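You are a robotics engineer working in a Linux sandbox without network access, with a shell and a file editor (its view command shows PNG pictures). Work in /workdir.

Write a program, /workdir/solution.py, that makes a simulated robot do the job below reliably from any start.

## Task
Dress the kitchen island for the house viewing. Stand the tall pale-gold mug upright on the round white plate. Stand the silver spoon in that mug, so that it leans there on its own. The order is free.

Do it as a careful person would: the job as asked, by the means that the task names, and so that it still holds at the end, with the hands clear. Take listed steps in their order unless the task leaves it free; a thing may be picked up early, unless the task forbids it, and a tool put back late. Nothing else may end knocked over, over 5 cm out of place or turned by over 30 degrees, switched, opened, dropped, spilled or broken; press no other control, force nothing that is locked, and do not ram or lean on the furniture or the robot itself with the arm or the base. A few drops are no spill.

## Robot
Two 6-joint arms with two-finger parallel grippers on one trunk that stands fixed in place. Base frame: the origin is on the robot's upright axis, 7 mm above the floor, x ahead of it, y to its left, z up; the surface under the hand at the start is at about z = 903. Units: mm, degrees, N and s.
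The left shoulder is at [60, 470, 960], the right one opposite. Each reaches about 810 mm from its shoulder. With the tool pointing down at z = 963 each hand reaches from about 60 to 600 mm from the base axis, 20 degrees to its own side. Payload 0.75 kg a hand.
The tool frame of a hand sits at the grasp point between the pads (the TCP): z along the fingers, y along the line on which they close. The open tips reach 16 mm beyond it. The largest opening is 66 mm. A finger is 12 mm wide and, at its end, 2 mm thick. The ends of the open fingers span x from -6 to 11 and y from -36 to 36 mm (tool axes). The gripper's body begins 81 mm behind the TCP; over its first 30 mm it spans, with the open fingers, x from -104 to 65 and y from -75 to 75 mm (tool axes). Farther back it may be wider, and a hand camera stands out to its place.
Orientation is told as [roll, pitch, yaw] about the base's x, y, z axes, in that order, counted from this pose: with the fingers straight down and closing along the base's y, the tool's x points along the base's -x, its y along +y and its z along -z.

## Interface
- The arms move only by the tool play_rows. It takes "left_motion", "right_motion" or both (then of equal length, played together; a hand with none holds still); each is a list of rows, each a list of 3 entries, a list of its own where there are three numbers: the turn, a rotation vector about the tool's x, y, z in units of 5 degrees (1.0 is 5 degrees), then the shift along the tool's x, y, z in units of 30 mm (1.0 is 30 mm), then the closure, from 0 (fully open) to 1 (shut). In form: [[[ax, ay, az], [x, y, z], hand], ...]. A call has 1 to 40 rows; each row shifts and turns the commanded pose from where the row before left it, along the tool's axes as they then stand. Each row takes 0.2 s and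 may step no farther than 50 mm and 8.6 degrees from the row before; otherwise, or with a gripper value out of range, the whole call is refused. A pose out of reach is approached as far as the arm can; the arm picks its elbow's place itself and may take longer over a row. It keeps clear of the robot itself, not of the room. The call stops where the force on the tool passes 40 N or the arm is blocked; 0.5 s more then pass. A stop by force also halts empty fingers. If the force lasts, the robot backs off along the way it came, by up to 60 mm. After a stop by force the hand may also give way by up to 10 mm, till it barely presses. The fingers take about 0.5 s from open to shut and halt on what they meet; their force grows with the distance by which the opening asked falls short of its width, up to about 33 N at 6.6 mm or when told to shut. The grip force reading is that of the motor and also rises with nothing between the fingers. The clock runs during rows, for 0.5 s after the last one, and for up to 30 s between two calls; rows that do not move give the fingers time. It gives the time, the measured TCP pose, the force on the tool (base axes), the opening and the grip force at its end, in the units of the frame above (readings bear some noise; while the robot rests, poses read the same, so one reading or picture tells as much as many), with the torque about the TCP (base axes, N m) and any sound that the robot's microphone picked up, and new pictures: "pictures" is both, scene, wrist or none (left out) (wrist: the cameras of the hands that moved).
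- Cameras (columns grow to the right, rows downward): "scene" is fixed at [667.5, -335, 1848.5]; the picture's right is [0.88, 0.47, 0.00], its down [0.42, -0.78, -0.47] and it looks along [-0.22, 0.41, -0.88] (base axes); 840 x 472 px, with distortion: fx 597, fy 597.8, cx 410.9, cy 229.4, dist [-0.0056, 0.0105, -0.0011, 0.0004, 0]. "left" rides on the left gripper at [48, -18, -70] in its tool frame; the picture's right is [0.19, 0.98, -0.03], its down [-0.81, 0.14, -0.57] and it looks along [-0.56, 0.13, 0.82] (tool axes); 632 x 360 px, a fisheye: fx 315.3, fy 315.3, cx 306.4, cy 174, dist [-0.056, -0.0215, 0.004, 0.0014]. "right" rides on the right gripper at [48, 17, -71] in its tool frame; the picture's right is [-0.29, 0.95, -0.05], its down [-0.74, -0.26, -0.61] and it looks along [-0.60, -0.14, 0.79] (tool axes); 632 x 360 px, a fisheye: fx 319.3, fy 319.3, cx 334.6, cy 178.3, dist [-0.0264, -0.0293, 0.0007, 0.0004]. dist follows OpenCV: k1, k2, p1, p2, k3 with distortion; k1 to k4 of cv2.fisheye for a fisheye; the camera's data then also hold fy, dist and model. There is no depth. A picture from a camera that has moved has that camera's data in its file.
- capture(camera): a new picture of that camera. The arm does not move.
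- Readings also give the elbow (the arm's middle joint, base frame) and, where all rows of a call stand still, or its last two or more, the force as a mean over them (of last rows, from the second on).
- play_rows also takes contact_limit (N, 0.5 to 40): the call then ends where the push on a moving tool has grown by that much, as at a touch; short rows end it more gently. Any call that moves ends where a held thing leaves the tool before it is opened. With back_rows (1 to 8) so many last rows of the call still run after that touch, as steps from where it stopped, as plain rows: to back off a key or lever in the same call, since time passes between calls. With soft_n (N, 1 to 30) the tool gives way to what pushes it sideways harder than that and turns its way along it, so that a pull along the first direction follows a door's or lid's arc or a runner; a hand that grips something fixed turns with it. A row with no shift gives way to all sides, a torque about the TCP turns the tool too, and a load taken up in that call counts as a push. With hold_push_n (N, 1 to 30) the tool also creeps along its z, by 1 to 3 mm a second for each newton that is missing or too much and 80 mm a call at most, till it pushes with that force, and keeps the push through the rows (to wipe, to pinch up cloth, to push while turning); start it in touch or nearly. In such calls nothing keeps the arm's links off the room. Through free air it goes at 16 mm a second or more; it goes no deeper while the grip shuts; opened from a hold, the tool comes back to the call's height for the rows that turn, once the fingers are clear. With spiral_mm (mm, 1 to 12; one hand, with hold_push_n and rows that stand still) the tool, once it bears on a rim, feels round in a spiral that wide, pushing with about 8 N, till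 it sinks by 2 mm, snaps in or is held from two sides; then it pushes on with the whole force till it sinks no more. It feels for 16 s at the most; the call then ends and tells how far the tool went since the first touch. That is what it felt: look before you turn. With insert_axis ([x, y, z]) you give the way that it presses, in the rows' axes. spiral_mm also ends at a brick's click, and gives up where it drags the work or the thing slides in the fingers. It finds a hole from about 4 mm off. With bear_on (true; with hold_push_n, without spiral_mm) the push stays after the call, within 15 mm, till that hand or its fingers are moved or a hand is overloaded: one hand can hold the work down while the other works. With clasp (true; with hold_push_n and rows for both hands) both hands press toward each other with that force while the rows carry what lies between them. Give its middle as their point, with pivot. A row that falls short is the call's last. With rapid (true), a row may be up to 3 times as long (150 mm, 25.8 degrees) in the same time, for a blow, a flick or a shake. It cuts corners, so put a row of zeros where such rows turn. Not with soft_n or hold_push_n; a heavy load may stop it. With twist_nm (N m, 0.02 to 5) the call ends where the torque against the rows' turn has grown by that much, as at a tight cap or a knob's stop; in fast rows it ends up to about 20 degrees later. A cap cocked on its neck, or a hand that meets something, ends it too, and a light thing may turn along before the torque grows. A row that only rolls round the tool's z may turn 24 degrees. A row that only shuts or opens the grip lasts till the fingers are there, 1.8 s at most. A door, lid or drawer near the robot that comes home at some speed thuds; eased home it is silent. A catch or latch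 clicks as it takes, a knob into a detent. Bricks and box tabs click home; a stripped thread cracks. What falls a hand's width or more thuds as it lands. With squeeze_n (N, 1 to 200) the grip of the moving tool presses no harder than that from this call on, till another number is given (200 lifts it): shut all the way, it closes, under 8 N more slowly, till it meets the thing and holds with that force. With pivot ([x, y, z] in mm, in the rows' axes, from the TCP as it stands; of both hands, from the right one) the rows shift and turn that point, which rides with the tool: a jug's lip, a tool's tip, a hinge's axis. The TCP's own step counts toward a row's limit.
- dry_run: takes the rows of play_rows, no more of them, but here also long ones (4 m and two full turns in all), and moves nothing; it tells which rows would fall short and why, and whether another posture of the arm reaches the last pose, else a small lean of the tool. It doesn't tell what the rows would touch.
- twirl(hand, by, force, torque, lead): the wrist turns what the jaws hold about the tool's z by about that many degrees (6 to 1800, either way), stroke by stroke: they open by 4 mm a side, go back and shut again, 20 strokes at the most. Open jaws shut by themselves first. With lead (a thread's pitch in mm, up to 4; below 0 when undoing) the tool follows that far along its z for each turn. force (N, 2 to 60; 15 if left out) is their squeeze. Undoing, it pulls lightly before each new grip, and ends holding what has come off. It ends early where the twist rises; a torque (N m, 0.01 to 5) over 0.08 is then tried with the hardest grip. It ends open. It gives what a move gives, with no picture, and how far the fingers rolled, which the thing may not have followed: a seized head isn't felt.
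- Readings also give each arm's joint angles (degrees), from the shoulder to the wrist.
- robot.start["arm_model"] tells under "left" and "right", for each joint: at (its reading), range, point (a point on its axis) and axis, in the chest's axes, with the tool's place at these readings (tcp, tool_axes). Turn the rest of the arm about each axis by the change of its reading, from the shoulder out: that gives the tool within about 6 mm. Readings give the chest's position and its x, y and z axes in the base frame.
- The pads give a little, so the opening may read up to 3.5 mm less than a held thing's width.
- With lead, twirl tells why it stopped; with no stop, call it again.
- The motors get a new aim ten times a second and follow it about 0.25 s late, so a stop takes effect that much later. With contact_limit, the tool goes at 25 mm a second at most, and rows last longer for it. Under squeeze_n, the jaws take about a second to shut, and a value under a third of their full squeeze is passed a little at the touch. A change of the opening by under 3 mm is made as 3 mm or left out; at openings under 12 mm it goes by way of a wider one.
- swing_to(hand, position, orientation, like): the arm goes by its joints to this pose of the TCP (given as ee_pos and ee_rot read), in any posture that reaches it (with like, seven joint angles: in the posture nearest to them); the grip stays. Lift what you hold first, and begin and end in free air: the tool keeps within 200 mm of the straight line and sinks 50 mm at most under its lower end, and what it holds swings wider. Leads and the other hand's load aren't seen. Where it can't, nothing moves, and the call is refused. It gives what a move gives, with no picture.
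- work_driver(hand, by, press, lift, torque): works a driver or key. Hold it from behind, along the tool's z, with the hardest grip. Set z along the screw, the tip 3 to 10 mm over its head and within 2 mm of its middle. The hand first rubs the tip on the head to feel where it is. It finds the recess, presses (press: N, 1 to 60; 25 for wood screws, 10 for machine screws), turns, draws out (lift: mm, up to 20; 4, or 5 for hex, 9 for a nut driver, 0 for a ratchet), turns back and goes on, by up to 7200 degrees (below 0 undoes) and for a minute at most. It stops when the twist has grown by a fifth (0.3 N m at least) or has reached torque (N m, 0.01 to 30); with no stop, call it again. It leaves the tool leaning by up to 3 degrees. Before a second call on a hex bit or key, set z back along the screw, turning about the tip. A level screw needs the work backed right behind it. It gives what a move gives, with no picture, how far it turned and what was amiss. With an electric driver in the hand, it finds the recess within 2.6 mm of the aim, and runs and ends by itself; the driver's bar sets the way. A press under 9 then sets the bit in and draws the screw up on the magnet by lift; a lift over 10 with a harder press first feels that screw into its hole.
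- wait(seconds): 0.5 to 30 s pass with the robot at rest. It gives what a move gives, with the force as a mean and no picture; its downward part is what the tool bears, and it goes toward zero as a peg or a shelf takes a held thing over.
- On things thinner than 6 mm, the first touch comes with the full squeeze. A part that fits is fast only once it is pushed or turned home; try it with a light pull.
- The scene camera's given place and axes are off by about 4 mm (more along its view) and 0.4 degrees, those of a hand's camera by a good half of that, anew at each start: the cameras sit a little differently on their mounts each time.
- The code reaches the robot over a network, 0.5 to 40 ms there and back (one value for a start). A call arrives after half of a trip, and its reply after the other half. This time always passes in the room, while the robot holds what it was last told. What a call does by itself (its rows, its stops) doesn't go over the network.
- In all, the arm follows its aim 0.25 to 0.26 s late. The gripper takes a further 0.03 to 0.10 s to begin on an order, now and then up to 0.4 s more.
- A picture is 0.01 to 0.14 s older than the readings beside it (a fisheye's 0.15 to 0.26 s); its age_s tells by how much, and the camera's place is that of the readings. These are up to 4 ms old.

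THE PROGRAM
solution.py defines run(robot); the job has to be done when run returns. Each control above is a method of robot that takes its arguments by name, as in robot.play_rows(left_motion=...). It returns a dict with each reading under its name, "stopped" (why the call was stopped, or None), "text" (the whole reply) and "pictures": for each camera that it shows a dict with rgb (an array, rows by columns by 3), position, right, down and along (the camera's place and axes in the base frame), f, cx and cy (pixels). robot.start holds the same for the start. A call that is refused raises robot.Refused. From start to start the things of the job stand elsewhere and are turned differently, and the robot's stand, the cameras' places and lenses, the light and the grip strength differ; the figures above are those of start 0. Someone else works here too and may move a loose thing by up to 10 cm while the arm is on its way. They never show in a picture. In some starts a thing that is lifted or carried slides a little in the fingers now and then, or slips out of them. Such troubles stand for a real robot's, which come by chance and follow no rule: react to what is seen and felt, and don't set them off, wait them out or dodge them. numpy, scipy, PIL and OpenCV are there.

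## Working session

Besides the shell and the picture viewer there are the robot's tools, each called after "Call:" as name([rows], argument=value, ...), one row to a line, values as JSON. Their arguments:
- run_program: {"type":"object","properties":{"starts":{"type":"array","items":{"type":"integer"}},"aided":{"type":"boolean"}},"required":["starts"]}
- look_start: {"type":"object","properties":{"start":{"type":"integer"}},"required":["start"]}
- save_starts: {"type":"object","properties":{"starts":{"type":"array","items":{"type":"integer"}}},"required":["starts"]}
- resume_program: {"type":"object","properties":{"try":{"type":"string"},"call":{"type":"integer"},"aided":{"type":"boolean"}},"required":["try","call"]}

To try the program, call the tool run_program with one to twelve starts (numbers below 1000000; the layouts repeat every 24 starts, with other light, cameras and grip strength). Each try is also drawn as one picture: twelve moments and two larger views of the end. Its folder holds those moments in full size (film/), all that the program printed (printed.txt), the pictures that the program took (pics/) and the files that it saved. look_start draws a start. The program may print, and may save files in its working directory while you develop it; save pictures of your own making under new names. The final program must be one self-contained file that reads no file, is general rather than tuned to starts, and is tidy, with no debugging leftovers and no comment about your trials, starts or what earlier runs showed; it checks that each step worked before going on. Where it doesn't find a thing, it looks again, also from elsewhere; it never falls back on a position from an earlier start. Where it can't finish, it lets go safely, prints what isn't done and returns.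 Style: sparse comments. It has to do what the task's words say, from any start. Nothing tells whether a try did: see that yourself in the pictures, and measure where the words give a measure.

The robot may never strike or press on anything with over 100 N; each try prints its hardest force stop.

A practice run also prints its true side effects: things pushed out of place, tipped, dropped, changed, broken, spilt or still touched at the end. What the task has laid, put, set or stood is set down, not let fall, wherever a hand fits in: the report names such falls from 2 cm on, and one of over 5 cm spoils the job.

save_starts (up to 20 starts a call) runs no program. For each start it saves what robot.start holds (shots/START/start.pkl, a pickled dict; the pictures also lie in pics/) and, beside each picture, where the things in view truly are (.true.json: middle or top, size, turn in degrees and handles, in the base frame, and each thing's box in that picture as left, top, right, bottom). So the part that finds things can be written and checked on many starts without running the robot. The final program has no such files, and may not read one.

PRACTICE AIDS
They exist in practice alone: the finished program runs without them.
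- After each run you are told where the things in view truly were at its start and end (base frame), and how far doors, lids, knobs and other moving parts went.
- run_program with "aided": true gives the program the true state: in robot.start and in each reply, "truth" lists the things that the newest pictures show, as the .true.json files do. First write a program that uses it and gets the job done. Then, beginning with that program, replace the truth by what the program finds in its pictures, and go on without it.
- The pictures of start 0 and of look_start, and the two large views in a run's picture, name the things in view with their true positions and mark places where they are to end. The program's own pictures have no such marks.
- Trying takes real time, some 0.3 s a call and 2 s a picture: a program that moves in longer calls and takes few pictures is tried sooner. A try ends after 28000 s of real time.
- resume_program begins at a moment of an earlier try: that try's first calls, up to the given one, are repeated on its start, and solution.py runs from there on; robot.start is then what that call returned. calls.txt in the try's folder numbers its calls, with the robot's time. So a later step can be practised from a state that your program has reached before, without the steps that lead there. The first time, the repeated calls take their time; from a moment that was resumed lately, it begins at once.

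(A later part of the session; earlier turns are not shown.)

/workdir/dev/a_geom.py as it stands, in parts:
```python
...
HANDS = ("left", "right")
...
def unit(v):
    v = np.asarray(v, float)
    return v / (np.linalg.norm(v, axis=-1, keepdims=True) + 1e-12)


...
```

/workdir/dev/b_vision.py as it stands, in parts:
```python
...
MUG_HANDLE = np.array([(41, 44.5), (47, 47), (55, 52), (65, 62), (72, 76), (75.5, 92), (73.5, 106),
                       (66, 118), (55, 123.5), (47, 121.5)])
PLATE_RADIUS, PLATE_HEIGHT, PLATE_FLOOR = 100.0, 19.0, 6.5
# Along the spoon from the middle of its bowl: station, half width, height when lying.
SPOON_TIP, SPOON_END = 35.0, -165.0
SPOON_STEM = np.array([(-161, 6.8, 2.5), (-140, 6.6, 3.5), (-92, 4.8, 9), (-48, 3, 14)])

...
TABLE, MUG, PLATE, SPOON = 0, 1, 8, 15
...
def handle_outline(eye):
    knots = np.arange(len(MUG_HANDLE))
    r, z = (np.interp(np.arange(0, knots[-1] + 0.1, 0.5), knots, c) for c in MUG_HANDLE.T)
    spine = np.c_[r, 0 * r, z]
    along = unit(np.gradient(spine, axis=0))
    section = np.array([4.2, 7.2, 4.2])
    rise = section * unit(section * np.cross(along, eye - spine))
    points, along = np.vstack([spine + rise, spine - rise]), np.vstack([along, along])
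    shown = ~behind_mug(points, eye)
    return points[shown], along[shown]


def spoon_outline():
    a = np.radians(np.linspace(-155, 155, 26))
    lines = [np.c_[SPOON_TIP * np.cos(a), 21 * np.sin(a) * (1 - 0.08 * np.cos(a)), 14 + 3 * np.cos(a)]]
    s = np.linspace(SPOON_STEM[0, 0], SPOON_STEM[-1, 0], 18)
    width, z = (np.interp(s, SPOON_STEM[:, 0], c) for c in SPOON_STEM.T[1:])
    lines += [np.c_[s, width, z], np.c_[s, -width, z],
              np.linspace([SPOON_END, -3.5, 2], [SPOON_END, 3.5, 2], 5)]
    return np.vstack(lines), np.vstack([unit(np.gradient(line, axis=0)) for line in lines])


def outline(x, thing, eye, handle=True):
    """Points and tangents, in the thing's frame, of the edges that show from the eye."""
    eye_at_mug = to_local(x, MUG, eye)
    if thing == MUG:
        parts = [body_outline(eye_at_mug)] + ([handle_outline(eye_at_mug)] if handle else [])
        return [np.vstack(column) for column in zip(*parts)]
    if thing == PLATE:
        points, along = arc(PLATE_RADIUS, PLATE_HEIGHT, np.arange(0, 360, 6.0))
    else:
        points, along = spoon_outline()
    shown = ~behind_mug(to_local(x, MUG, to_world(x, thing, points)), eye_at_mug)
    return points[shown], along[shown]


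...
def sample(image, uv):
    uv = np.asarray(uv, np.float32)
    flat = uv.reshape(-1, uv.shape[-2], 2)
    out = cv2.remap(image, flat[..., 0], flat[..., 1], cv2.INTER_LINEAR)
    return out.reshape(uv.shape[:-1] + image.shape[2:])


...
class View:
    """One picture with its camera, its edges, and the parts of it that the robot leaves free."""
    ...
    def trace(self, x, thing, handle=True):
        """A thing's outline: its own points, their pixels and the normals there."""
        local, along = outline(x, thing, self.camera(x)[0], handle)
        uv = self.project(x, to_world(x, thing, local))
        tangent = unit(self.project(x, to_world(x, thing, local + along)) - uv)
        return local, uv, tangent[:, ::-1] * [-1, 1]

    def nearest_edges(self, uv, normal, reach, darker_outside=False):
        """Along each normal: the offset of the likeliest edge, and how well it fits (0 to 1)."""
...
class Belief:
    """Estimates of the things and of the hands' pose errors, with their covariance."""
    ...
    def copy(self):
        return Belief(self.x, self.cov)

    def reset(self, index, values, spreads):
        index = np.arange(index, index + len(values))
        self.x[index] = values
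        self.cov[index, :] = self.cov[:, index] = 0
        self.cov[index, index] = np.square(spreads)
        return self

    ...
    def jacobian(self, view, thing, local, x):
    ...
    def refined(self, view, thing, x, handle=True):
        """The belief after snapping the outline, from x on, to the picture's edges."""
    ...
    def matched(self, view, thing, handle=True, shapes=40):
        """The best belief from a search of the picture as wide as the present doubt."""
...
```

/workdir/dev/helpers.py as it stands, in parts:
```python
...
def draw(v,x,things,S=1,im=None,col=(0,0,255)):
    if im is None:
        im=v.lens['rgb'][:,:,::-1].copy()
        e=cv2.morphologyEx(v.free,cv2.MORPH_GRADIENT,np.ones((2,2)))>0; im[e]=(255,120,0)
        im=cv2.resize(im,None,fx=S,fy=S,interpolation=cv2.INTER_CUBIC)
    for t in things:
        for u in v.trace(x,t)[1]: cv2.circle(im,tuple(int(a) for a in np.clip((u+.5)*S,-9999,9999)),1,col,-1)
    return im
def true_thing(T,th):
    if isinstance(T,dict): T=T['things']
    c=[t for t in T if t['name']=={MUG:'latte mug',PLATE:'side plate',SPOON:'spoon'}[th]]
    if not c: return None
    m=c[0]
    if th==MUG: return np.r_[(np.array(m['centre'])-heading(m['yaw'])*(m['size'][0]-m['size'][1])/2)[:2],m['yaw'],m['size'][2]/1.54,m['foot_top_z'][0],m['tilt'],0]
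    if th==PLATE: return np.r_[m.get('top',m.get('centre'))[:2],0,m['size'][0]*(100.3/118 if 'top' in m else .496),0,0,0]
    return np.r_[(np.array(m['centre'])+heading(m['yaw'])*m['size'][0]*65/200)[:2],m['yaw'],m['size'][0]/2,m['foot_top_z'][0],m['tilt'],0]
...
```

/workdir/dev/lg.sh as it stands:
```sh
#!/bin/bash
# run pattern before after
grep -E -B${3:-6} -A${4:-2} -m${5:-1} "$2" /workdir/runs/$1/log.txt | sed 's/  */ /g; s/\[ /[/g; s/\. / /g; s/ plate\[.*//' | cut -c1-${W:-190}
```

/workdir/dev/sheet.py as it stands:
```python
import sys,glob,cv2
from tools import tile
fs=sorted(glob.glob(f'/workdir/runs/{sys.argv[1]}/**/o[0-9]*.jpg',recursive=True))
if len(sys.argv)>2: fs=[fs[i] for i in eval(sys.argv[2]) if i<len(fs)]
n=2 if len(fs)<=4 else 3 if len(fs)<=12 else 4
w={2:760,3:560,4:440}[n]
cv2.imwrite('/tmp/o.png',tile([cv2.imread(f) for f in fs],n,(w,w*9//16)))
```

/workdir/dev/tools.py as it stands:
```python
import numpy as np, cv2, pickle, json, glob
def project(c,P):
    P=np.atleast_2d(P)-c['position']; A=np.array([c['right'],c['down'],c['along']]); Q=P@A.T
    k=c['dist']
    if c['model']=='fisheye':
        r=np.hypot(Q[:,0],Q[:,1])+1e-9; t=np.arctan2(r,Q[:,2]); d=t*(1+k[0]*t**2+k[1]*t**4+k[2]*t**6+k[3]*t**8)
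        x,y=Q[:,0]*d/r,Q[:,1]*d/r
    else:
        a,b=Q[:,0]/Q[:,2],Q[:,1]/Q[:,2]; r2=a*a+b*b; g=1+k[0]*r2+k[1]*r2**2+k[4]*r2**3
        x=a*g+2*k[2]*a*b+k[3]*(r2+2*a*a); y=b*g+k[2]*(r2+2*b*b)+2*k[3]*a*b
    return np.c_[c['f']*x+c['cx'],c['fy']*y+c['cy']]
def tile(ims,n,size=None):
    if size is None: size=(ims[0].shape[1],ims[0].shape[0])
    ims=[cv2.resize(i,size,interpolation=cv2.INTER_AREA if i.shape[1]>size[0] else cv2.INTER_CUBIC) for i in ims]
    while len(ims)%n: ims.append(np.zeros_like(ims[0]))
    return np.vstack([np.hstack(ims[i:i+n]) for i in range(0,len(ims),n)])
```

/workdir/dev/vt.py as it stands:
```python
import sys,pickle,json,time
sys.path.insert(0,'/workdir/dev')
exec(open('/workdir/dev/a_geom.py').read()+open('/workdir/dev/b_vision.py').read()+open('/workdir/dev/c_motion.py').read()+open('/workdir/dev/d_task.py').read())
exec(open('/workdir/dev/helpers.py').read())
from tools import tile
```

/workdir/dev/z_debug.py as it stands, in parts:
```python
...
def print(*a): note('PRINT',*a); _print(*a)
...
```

```bash
cd /workdir && dev/lg.sh 018_start26 "grip right 0" 8 0 | sed 's/mug\[.*//'; W=400 dev/lg.sh 018_start26 "TEXT.*reach" 2 3 | sed 's/mug\[.*//';  W=400 dev/lg.sh 018_start8 "TEXT.*reach" 1 3 | sed 's/mug\[.*//'; python3 dev/sheet.py 018_start42 "[1,2,3,4,5,37,38,39,40]"
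```

```text
[22.5 #10] follow right 3 [552.7 -441.7 950.9] miss [-0.2 -0.9 -0.8] [-0.3 0.4 -0.1] F [1.5 -0.2 6 ] w 20.9 q [-1 28 71 9 80 88] 
[24.1 #11] follow right 4 [552.7 -441.7 940.9] miss [-1.4 -0 -2.9] [0.3 -0 0 ] F [7.2 0.5 4.5] w 20.9 q [-1 28 73 10 78 87] 
[25.0 #12] follow right 1 [552.7 -441.7 936.9] miss [-0.3 -0.1 1.1] [0.3 -0.2 -0 ] F [-15.5 -0.5 -0.9] w 20.9 q [-1 28 73 10 77 87] 
[26.1 #13] follow right 2 [552.7 -441.7 932.9] miss [-1.4 1.3 0.1] [0.4 -0.3 0.1] F [3.4 -0.7 6.1] w 20.9 q [-1 28 74 10 76 87] 
[27.2 #14] follow right 2 [552.7 -441.7 928.9] miss [1.2 1.6 3.4] [0.4 -1 -0 ] F [-5.7 -0.3 2.7] w 20.9 q [-1 28 74 10 75 87] 
[28.5 #15] follow right 3 [552.7 -441.7 924.9] miss [3 1.4 5.5] [0.4 -1.3 0 ] F [1.7 1.1 5.3] w 20.9 q [-1 28 74 10 75 87] 
[28.5 #15] touch True 5.5
[28.5 #16] view 3 right _run 
[30.3 #17] grip right 0 0.0 25.0 
[182.1 #81] follow right 11 [555.4 -441.1 1007.5] miss [-2.3 1.2 -2.6] [0.4 0.3 0.1] F [0.2 -0.5 -8.9] w 40.3 q [1 20 71 5 78 91] 
[182.1 #81] PRINT -8 0.0 [1 -0.3 1.6] [(0, 9.3), (0, 9.3), (0, 9.3), (0, 9.3), (0, 9.3), (1, 9.3), (1, 9.3)]
[182.1 #82] TEXT right hand out of reach, approached as far as the arm can: row 15 (row 15: joint 5 at its end (1 is at the shoulder); short by 12.0 mm and 0.0 degrees)
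[185.8 #82] PRINT 16 14.0 LOST [(0, 9.3), (0, 9.3), (0, 9.3), (0, 9.3), (0, 9.3), (1, 9.3), (1, 9.3)] as out of reach
[187.4 #83] grip right 60 60.0 0.1 
[187.4 #84] TEXT right hand out of reach, approached as far as the arm can: row 4 (row 4: joint 5 at its end (1 is at the shoulder); short by 14.0 mm and 6.0 degrees)
[294.6 #134] PRINT -16 17.0 [3.4 1.9 1.3] [(73, 1.8), (73, 1.8), (73, 1.8), (73, 1.8), (73, 1.8), (75, 1.6), (75, 1.6)]
[294.6 #135] TEXT right hand out of reach, approached as far as the arm can: row 17 (row 17: joint 5 at its end (1 is at the shoulder); short by 3.0 mm and 2.0 degrees)
[298.5 #135] PRINT 24 17.0 LOST [(73, 1.8), (73, 1.8), (73, 1.8), (73, 1.8), (73, 1.8), (75, 1.6), (75, 1.6)] as out of reach
[300.3 #136] grip right 60 59.7 0.1 
[300.3 #137] TEXT right hand out of reach, approached as far as the arm can: row 4 (row 4: joint 5 at its end (1 is at the shoulder); short by 7.0 mm and 4.0 degrees)
```

View /tmp/o.png

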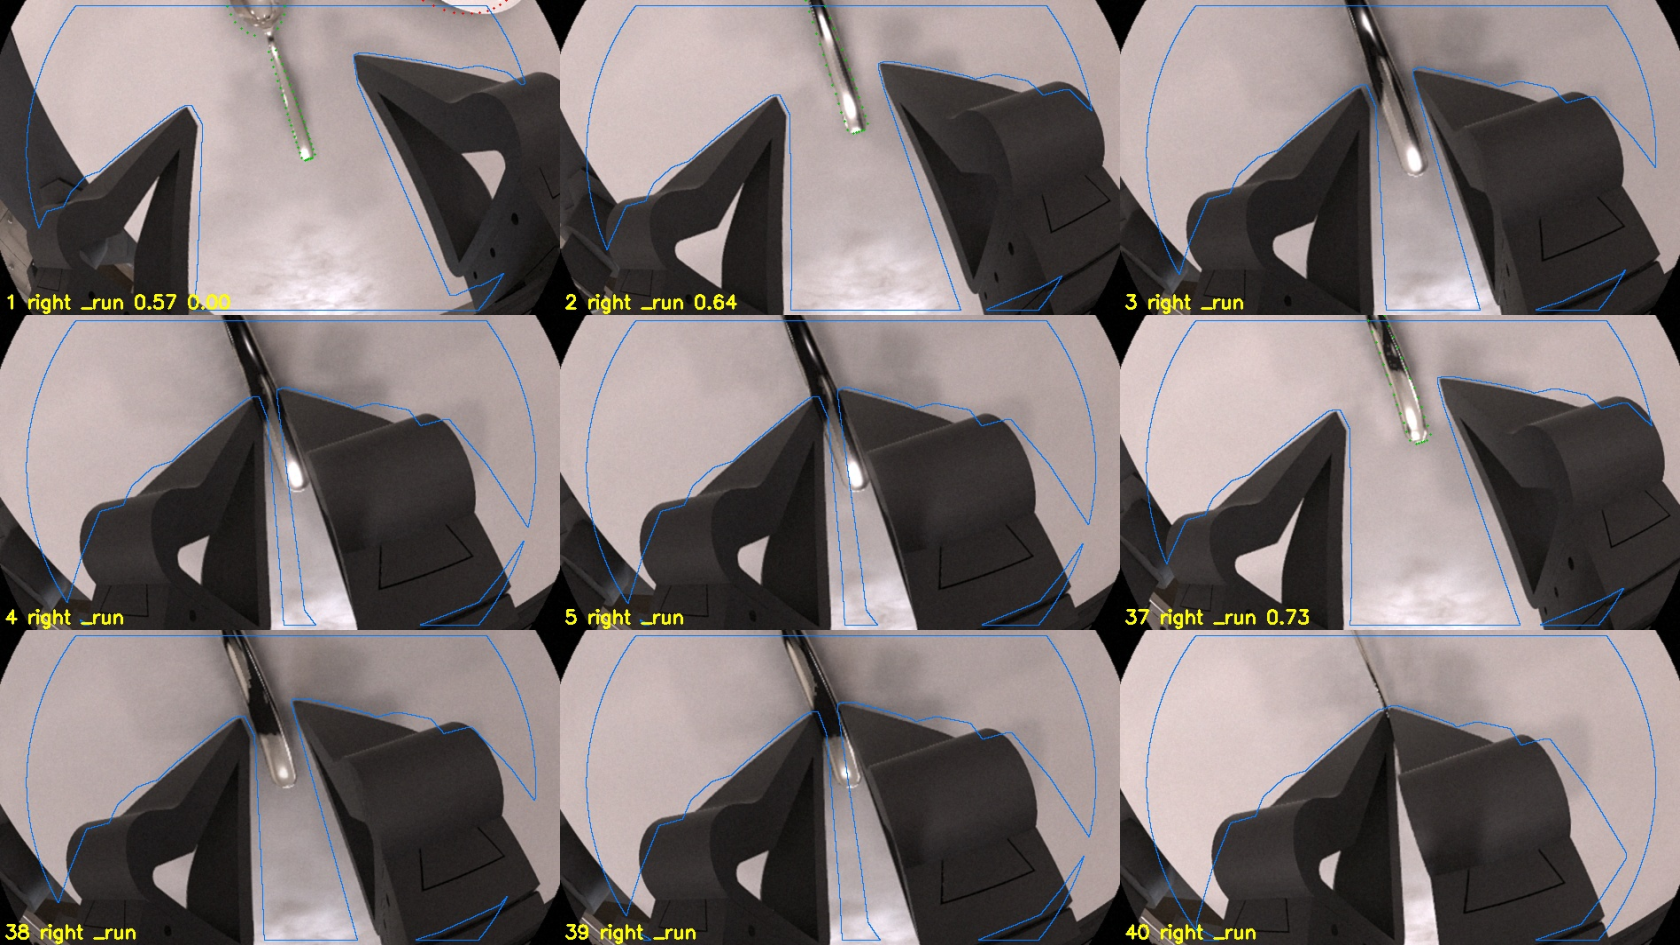

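```bash
cd /workdir && cat > /tmp/q.py <<'EOF'
import sys; sys.path.insert(0,'dev')
from vt import *
for s in range(80):
    st=pickle.load(open(f'shots/{s}/start.pkl','rb'))
    if s in (8,26) or any(abs(st[h+'_joint angles'][4])>10 or st[h+'_joint angles'][5]<20 for h in HANDS): print(s,[st[h+'_joint angles'] for h in HANDS])
EOF
python3 /tmp/q.py; grep -c . runs/018_start26/log.txt; grep -E "follow right" runs/018_start26/log.txt | sed 's/  */ /g; s/miss.* q / q /; s/mug.*//' | tail -22 | head -12; dev/lg.sh 018_start26 "TEXT.*reach" 3 0 | sed 's/.*spoon\[/spoon[/' | head -3; grep "view" runs/018_start26/log.txt | tail -2;  grep "grip right 40" runs/018_start26/log.txt | tail -1; grep "grip right 40" runs/018_start8/log.txt | tail -1
```

```text
8 [[-38.2, 3.2, 0.0, 78.2, 0.0, 100.7, -38.2], [59.5, 7.8, 0.0, 70.2, 0.0, 102.8, 59.5]]
26 [[-28.6, 3.2, 0.0, 79.4, 0.0, 99.6, -28.5], [37.2, -5.8, 0.0, 81.0, 0.0, 105.4, 37.1]]
115
[ 80.2 #36] follow right 2 [ 555.6 -439.9 937.1]  q [ 0 35 61 7 90 91] 
[ 81.3 #37] follow right 2 [ 555.6 -439.9 933.1]  q [ 0 35 62 7 89 91] 
[ 82.5 #38] follow right 2 [ 555.6 -439.9 929.1]  q [ 0 35 62 7 89 91] 
[ 83.6 #39] follow right 2 [ 555.6 -439.9 925.1]  q [ 0 35 63 7 88 91] 
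[ 84.7 #40] follow right 2 [ 555.6 -439.9 921.1]  q [ 0 35 63 7 87 91] 
[ 85.8 #41] follow right 2 [ 555.6 -439.9 917.1]  q [ 0 35 63 7 87 91] 
[ 105.8 #49] follow right 2 [ 556.9 -440.1 936.6]  q [ 0 34 61 6 89 91] 
[ 120.0 #53] follow right 2 [ 556.9 -440.1 923.6]  q [ 0 35 63 7 87 91] 
[ 125.1 #55] follow right 11 [ 554.3 -438.7 1003. ]  q [ 0 35 49 7 102 92] 
[ 129.2 #56] follow right 16 [ 550.1 -380.9 1017.8]  q [ 7 20 70 5 79 100]
[ 132.1 #58] follow right 10 [ 550.8 -438.2 965. ]  q [ 2 20 79 6 71 91] 
[ 134.0 #60] follow right 5 [ 551.3 -438.9 951. ]  q [ 1 21 80 6 69 90] 
spoon[552 -387 916] y91 t14 z903
spoon[552 -387 916] y91 t14 z903
[182.1 #81] PRINT -8 0.0 [1 -0.3 1.6] [(0, 9.3), (0, 9.3), (0, 9.3), (0, 9.3), (0, 9.3), (1, 9.3), (1, 9.3)]
[ 175.9 #78] view 15 right _run mug[550  -1 980] y90 t0 z908 spoon[ 552 -387  927] y91 t1 z917 plate[ 709 -213  918] y72 t0 z908
    arm.travel(raised((grasp()[0]+60*heading(t[2]),grasp()[1]),90)); v=j.view('right'); j.confirm(v,SPOON); j.confirm(v,PLATE)
[ 179.2 #80] grip right 40 40.3 0.1 mug[550  -1 980] y90 t0 z908 spoon[ 552 -387  916] y91 t14 z903
[ 291.6 #133] grip right 40 38.6 0.1 mug[486  94 980] y91 t0 z910 spoon[ 504 -292  918] y92 t17 z904
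```

```bash
cd /workdir && python3 - <<'EOF'
v=open('dev/b_vision.py').read()
old=v[v.index('def spoon_outline'):v.index('def outline')]
new='''def spoon_outline():
    knots = np.arange(len(SPOON_SIDE))
    stem, bowl = (np.array([np.interp(np.linspace(*span), knots, c) for c in SPOON_SIDE.T]).T
                  for span in ((0, 4, 18), (5, knots[-1] - 0.3, 13)))
    lines = [stem, stem * [1, -1, 1], np.vstack([bowl, bowl[::-1] * [1, -1, 1]]),
             np.linspace([SPOON_END, -3, 2], [SPOON_END, 3, 2], 5)]
    return np.vstack(lines), np.vstack([unit(np.gradient(line, axis=0)) for line in lines])


'''
v=v.replace(old,new)
v=v.replace("SPOON_STEM = np.array([(-161, 6.8, 2.5), (-140, 6.6, 3.5), (-92, 4.8, 9), (-48, 3, 14)])",
"""SPOON_SIDE = np.array([(-160, 6.8, 2.5), (-132, 6.3, 4.4), (-104, 5.2, 7.6), (-76, 4.1, 10.8), (-48, 3, 14),
                       (-32, 9.5, 11.3), (-24, 16, 12), (-13, 20, 13), (0, 21, 14), (13, 19, 15), (24, 14.5, 16),
                       (32, 8, 16.7), (35, 0, 17)])""")
v=v.replace("section = np.array([4.2, 7.2, 4.2])\n    rise = section * unit(section * np.cross","rise = HANDLE_SECTION * unit(HANDLE_SECTION * np.cross")
v=v.replace("PLATE_RADIUS, PLATE_HEIGHT, PLATE_FLOOR =","HANDLE_SECTION = np.array([4.2, 7.2, 4.2])\nPLATE_RADIUS, PLATE_HEIGHT, PLATE_FLOOR =")
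open('dev/b_vision.py','w').write(v)
EOF
cat > dev/t6.py <<'EOF'
import vt
from vt import *
import glob
th={'mug':MUG,'spoon':SPOON}[sys.argv[1]]
D=[]
for f in sorted(glob.glob('runs/01[4-9]*/views.pkl')):
    n=0
    for v in pickle.load(open(f,'rb')):
        if not len(v['truth']): continue
        t=true_thing(v['truth'],th); m=true_thing(v['truth'],MUG)
        if t is None or t[5]>0 or m is None: continue
        if th==MUG and v['name']!='scene' and v['by'] not in ('run','take_mug','stand_spoon'): continue
        if v['name']=='scene' and n>0: continue
        b=Belief(); b.reset(0,[t[4]],[.3]); b.reset(MUG,m[:4],[1]*4); sc=v['name']=='scene'
        b.reset(th,t[:4],[6 if sc else .5,6 if sc else .5,.5,.6 if sc else .25]); b.x[22:]=v['x'][22:]*.7
        V=View(v['name'],v['pic'],v['arms'],b.x)
        uv=V.trace(b.x,th)[1]
        if sample(V.free,uv).sum()<25 or n>9: continue
        c=b.matched(V,th)
        if c.score>.35: D.append([V,b,c.x]); n+=1
print(len(D))
H0=MUG_HANDLE.copy(); N0=unit(np.gradient(H0,axis=0))[:,::-1]*[1,-1]; S0=SPOON_SIDE.copy()
def setp(P):
    if th==MUG:
        vt.MUG_HANDLE=H0+N0*P[:10,None]; vt.HANDLE_SECTION=np.array([4.2+P[10],7.2+P[11],4.2+P[10]])
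        vt.mug_radius=lambda z: 30.3+P[12]+(12.7+P[13]-P[12])*z/154+P[14]*4*np.clip(z/154,0,1)*(1-np.clip(z/154,0,1))
        vt.MUG_RIM=43+P[15]; vt.MUG_HEIGHT=154+P[16]*.3; vt.MUG_FOOT=30.3+P[17]
    else:
        S=S0.copy(); S[:12,1]+=P[:12]; S[:,2]+=np.interp(S[:,0],[-160,-132,-104,-76,-48,-32,0,35],P[12:20]); S[12,0]+=P[20]; S[11,0]+=P[20]; vt.SPOON_SIDE=S; vt.SPOON_END=-165+P[21]
P=np.zeros(18 if th==MUG else 22); W=np.ones(len(P))/4
if th==SPOON: W[21]=100; W[12]=20
for it in range(6):
    H=np.diag(W); g=-W*P; sc=[]; rs=[]
    for d in D:
        V,b,x=d; setp(P); c=b.refined(V,th,x); x=d[2]=c.x; sc.append(c.score)
        loc,uv,nr=V.trace(x,th); off,fit=V.nearest_edges(uv,nr,4 if it<3 else 2.5)
        J=np.einsum('nk,nki->ni',nr,b.jacobian(V,th,loc,x)); A=[]
        for e in np.eye(len(P)):
            setp(P+e*1e-4); u=V.trace(x,th)[1]; A.append(((u-uv)*nr).sum(1)/1e-4 if len(u)==len(uv) else np.zeros(len(uv)))
        A=np.array(A).T; w=fit/1.5**2; Pi=np.linalg.inv(b.cov); C=np.linalg.inv(Pi+(J.T*w)@J); AJ=(A.T*w)@J
        H+=(A.T*w)@A-AJ@C@AJ.T; g+=(A.T*w)@off-AJ@C@((J.T*w)@off-Pi@(x-b.x)); rs.append(np.sqrt(np.average(off**2,weights=fit+1e-9)))
    P=P+np.linalg.solve(H,g); print(np.mean(sc).round(3),np.mean(rs).round(2),P)
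print('sd',np.sqrt(np.diag(np.linalg.inv(H)))); setp(P); print(vt.MUG_HANDLE.round(1).tolist() if th==MUG else vt.SPOON_SIDE.round(1).tolist())
ims=[draw(d[0],d[2],(th,),2) for d in D if d[0].name!='scene']
out=[]
for d,im in list(zip([d for d in D if d[0].name!='scene'],ims))[::max(len(ims)//12,1)][:12]:
    uv=d[0].trace(d[2],th)[1]; uv=uv[sample(d[0].free,uv)>0]*2; c=(uv.min(0)+uv.max(0))/2; r=int(np.ptp(uv,axis=0).max()+40); out.append(cv2.getRectSubPix(im,(r,r),tuple(map(float,c))))
cv2.imwrite(f'/tmp/{sys.argv[1]}.png',tile(out,4,(380,380)))
EOF
export OMP_NUM_THREADS=1; python3 dev/t6.py mug > /tmp/m.txt & python3 dev/t6.py spoon; wait; cat /tmp/m.txt
```

```text
123
0.68 1.41 [-0.6 -0.3 -0.6 -0.8 -0.7 -1.2 -0.7 -0.4 -0.1 -0.4 -1.3  0.1 -0.1 -0.7  0.1  0.2  0.5  2.2  1.6  2.6 -0.7  0. ]
0.691 1.34 [-0.9 -0.6 -0.9 -1.1 -1.2 -2.  -1.2 -0.8 -0.4 -1.  -2.2  0.7 -0.1 -1.   0.   0.6  0.3  2.5  2.5  3.2 -1.3  0. ]
0.692 1.29 [-1.1 -0.7 -1.  -1.3 -1.5 -2.9 -1.5 -1.  -0.6 -1.2 -2.8  0.8 -0.  -1.2 -0.   0.6 -0.1  2.4  2.9  3.3 -1.3  0. ]
0.696 1.0 [-1.2 -0.8 -0.9 -1.3 -1.5 -4.2 -1.9 -1.1 -0.7 -1.2 -2.6  0.6  0.  -1.2 -0.2  0.4 -0.2  2.6  3.3  3.6 -1.4  0. ]
0.699 0.99 [-1.2 -0.9 -0.9 -1.3 -1.5 -5.2 -2.1 -1.2 -0.7 -1.4 -2.7  0.6  0.  -1.3 -0.3  0.2 -0.3  2.8  3.3  3.6 -1.6  0. ]
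0.7 0.98 [-1.2 -0.9 -0.9 -1.3 -1.5 -5.9 -2.4 -1.3 -0.8 -1.4 -2.9  0.6  0.  -1.2 -0.3  0.3 -0.4  3.   3.3  3.6 -1.8 -0. ]
sd [0.1 0.1 0.1 0.1 0.1 0.5 0.3 0.2 0.2 0.4 0.5 0.9 0.2 0.4 0.4 0.5 0.6 0.6 0.7 0.7 0.6 0.1]
[[-160.0, 5.6, 2.5], [-132.0, 5.4, 3.2], [-104.0, 4.3, 7.3], [-76.0, 2.8, 11.1], [-48.0, 1.5, 13.6], [-32.0, 3.6, 14.3], [-24.0, 13.6, 15.1], [-13.0, 18.7, 16.2], [0.0, 20.2, 17.3], [13.0, 17.6, 18.4], [24.0, 11.6, 19.5], [30.2, 8.6, 20.3], [33.2, 0.0, 20.6]]
99
0.709 1.24 [-3.4 -3.4 -2.9 -2.6 -1.4 -1.1 -1.  -0.4  0.8  0.6  0.2  0.2 -0.9  0.2  0.2  0.1 -5.2 -0.3]
0.779 0.93 [-4.4 -4.2 -3.8 -3.4 -2.1 -1.6 -1.2 -0.6  1.1  0.8  0.2  0.2 -1.2  0.4  0.1  0.1 -5.8 -0.7]
0.786 0.9 [-4.6 -4.3 -3.9 -3.5 -2.2 -1.7 -1.3 -0.6  1.2  0.9  0.2  0.2 -1.3  0.5  0.1  0.1 -5.6 -0.8]
0.786 0.73 [-4.8 -4.4 -4.  -3.5 -2.1 -1.4 -0.9 -0.2  1.6  1.1  0.2  0.2 -1.1  0.9 -0.1  0.4 -4.2 -0.8]
0.787 0.72 [-4.8 -4.3 -3.9 -3.4 -2.  -1.3 -0.7  0.   1.7  1.1  0.2  0.3 -1.   1.  -0.1  0.6 -3.5 -0.7]
0.789 0.72 [-4.7 -4.3 -3.9 -3.3 -1.9 -1.2 -0.6  0.1  1.7  1.1  0.2  0.3 -1.   1.1 -0.1  0.8 -3.4 -0.7]
sd [0.2 0.2 0.2 0.2 0.1 0.1 0.2 0.2 0.3 0.3 0.  0.1 0.1 0.1 0.1 0.1 1.  0.2]
[[39.2, 48.9], [45.0, 50.8], [52.5, 55.0], [62.3, 63.9], [70.2, 76.6], [74.3, 92.1], [72.9, 105.8], [66.1, 118.1], [55.3, 125.2], [46.7, 122.5]]
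```

View /tmp/spoon.png

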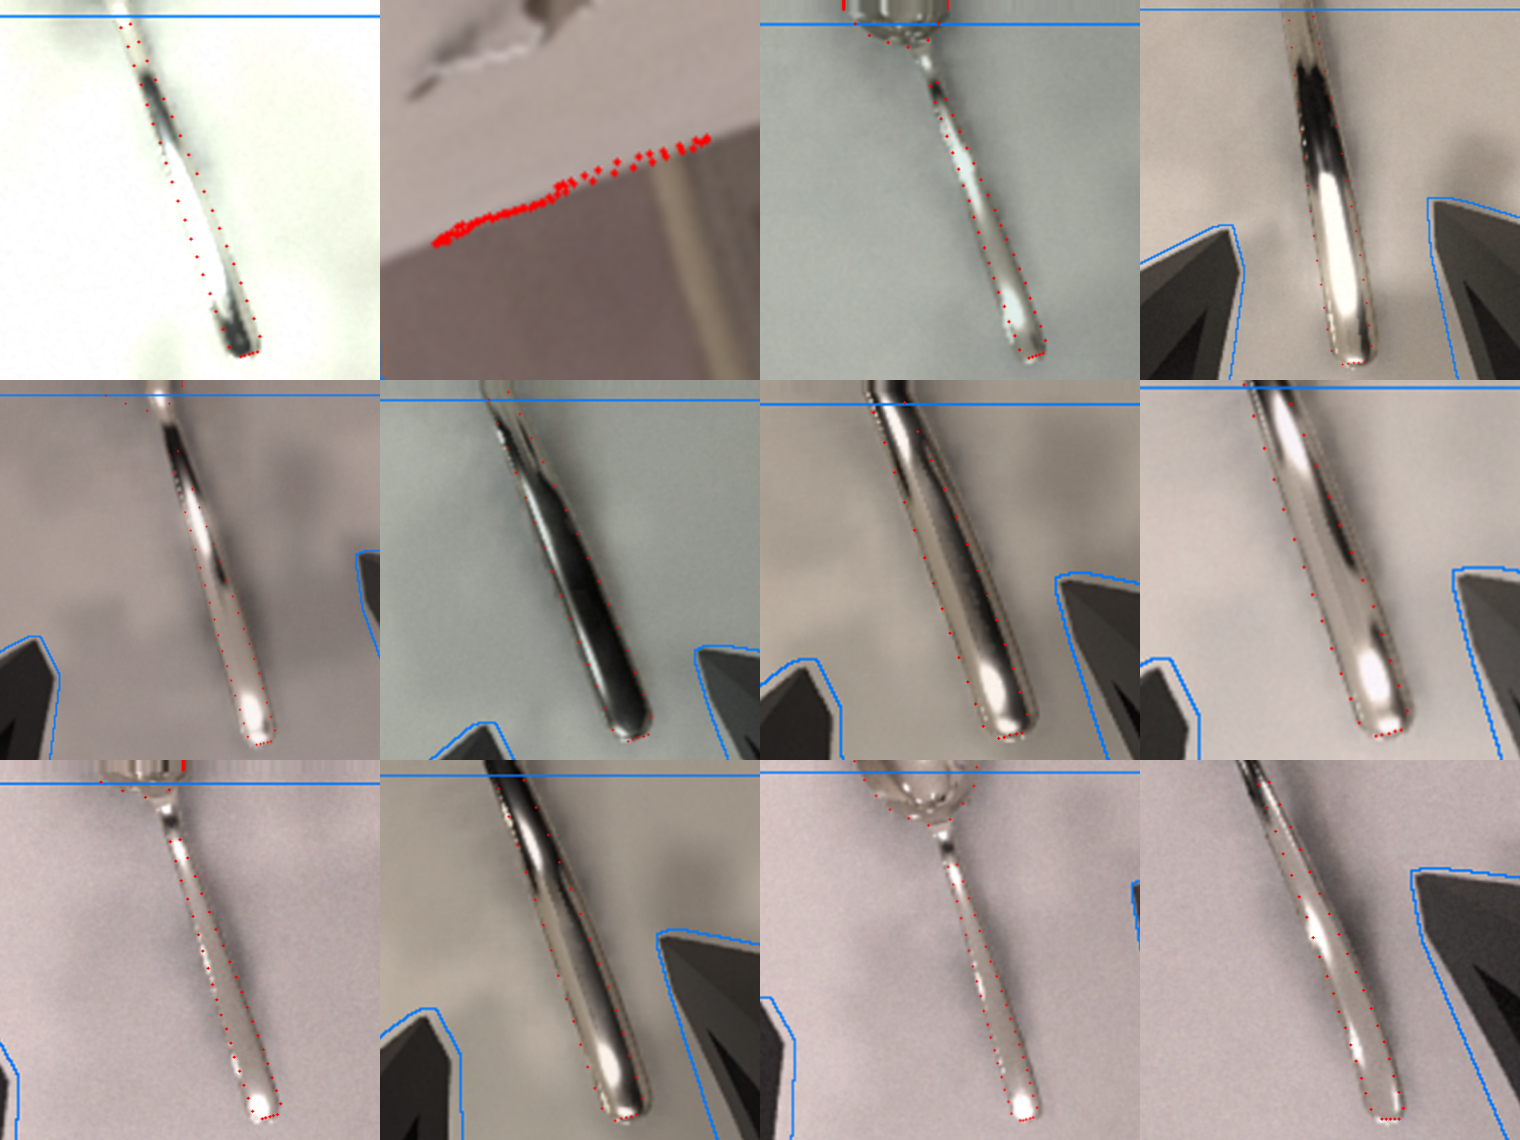

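View /tmp/mug.png

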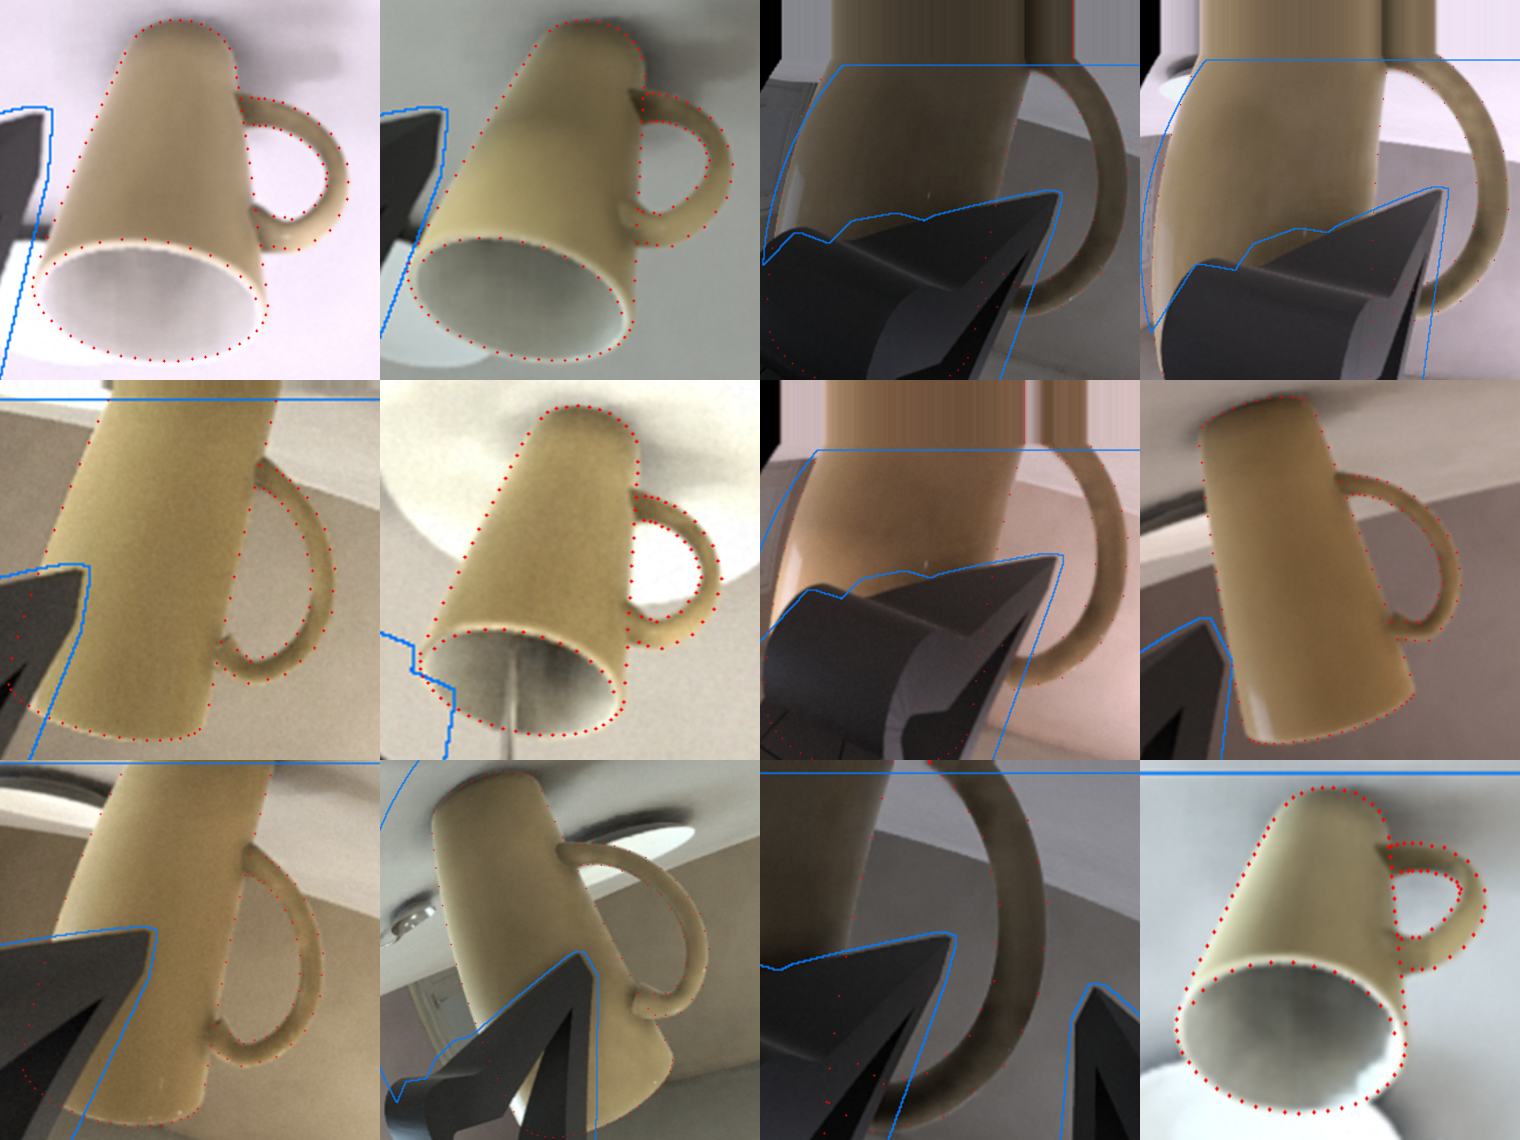

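```bash
cd /workdir; ls; ls dev; cat dev/mk.sh; cat dev/a_geom.py
```

```text
dev
pics
runs
shots
solution.py
start0
a_geom.py
b_vision.py
base0.py
c_motion.py
d_task.py
e1.py
e2.py
e3.py
e4.py
e5.py
e6.py
e7.py
helpers.py
lagfit.py
lg.sh
mk.sh
shape.py
sheet.py
t1.py
t2.py
t3.py
t4.py
t5.py
t6.py
tools.py
vt.py
x1.py
x2.py
z_debug.py
#!/bin/bash
cd /workdir
cat dev/a_geom.py dev/b_vision.py dev/c_motion.py dev/d_task.py > solution.py
[ "$1" = final ] || cat dev/helpers.py dev/z_debug.py $1 >> solution.py
python3 -m py_compile solution.py; rm -rf __pycache__
"""Stand the mug on the plate and the spoon in the mug. Units: mm and degrees."""
import cv2
import numpy as np
from scipy.spatial.transform import Rotation

HANDS = ("left", "right")
SIDE = {"left": 1, "right": -1}
UP = np.array([0.0, 0.0, 1.0])
TOOL_DOWN = np.diag([-1.0, 1.0, -1.0])
UPPER_ARM, FOREARM, HAND, CRANK = 305.94, 300.0, 200.0, 11.31
FULL_OPENING = 66.0


class Setback(Exception):
    """A step did not work; the scene has to be looked at afresh."""


# ---------------------------------------------------------------- geometry

def unit(v):
    v = np.asarray(v, float)
    return v / (np.linalg.norm(v, axis=-1, keepdims=True) + 1e-12)


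def wrap(a):
    return (a + 180.0) % 360.0 - 180.0


def heading(a):
    a = np.radians(a)
    return np.stack([np.cos(a), np.sin(a), 0 * a], -1)


def bearing(v):
    return np.degrees(np.arctan2(v[1], v[0]))


def rot_z(a):
    c, s = np.cos(np.radians(a)), np.sin(np.radians(a))
    return np.array([[c, -s, 0], [s, c, 0], [0, 0, 1]])


def rot_y(a):
    c, s = np.cos(np.radians(a)), np.sin(np.radians(a))
    return np.array([[c, 0, s], [0, 1, 0], [-s, 0, c]])


def rot(v):
    return cv2.Rodrigues(np.radians(np.asarray(v, float)))[0]


def rotvec(R):
    return Rotation.from_matrix(R).as_rotvec(degrees=True)


def aim(azimuth, pitch):
    """Tool axes with the fingers pointing along azimuth, pitch below level."""
    return rot_z(azimuth) @ rot_y(90 + pitch)


def shoulder(hand):
    return np.array([60.0, 470.0 * SIDE[hand], 960.0])


def elbow(hand, q):
    return shoulder(hand) + UPPER_ARM * (rot_z(q[0]) @ rot_y(q[1] + CRANK))[:, 2]


def forward(hand, q):
    F = rot_z(q[0]) @ rot_y(q[1] + q[2])
    R = F @ rot_z(q[3]) @ rot_y(q[4]) @ rot_z(q[5])
    return elbow(hand, q) + FOREARM * F[:, 2] + HAND * R[:, 2], R


def inverse(hand, p, R):
    """Joint angles, signed as the right arm's; a pose too far off gives a straight arm."""
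    w = p - HAND * R[:, 2] - shoulder(hand)
    d = np.linalg.norm(w)
    lift, bend = np.degrees(np.arccos(np.clip(
        [(UPPER_ARM ** 2 + d * d - FOREARM ** 2) / (2 * UPPER_ARM * d),
         (d * d - UPPER_ARM ** 2 - FOREARM ** 2) / (2 * UPPER_ARM * FOREARM)], -1, 1)))
    q = [bearing(w), np.degrees(np.arccos(w[2] / d)) - lift - CRANK, bend + CRANK]
    W = (rot_z(q[0]) @ rot_y(q[1] + q[2])).T @ R
    return np.array(q + [bearing(W[:, 2]), np.degrees(np.arccos(np.clip(W[2, 2], -1, 1))),
                         bearing([-W[2, 0], W[2, 1]])])


def box(xs, ys, zs, n=3):
    axes = [np.linspace(lo, hi, n) for lo, hi in (xs, ys, zs)]
    return np.stack(np.meshgrid(*axes), -1).reshape(-1, 3)


FINGER_EDGES = np.linspace(box((-1.6, 8), (0, 2.1), (15, 15), 2)[::2],
                           box((-14, 15.1), (3.1, 17), (-20, -20), 2)[::2], 15, axis=1)
FINGER_HULLS = [np.vstack([*FINGER_EDGES, box((-20, 21), (3, 19), (-62, -40))]),
                np.vstack([box((-11, 18), (12, 22), (-45, -27)), box((-11, 18), (8, 27), (-40, -32))]),
                box((-3, 21), (3, 31), (-66, -42))]
HAND_HULLS = [box((-35, 35), (-75, 75), (-111, -62), 4), box((30, 65), (-35, 35), (-111, -62)),
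              box((-135, -35), (-35, 35), (-150, -75), 4), box((-40, 40), (-40, 40), (-235, -111), 4)]


def on_both_fingers(points, opening):
    return [(points + [0, opening / 2, 0]) * [1, side, 1] for side in (1, -1)]


def finger_hulls(opening):
    return [hull for part in FINGER_HULLS for hull in on_both_fingers(part, opening)]


def arm_hulls(hand, p, R, opening):
    """Point clouds whose convex hulls cover the fingers, the hand and the two long links."""
    hulls = [p + h @ R.T for h in finger_hulls(opening) + HAND_HULLS]
    joints = [p - HAND * R[:, 2], elbow(hand, inverse(hand, p, R)), shoulder(hand)]
    girth = box((-30, 30), (-30, 30), (-30, 30), 2)
    return hulls + [(np.linspace(a, b, 7)[:, None] + girth).reshape(-1, 3)
                    for a, b in zip(joints, joints[1:])]
```

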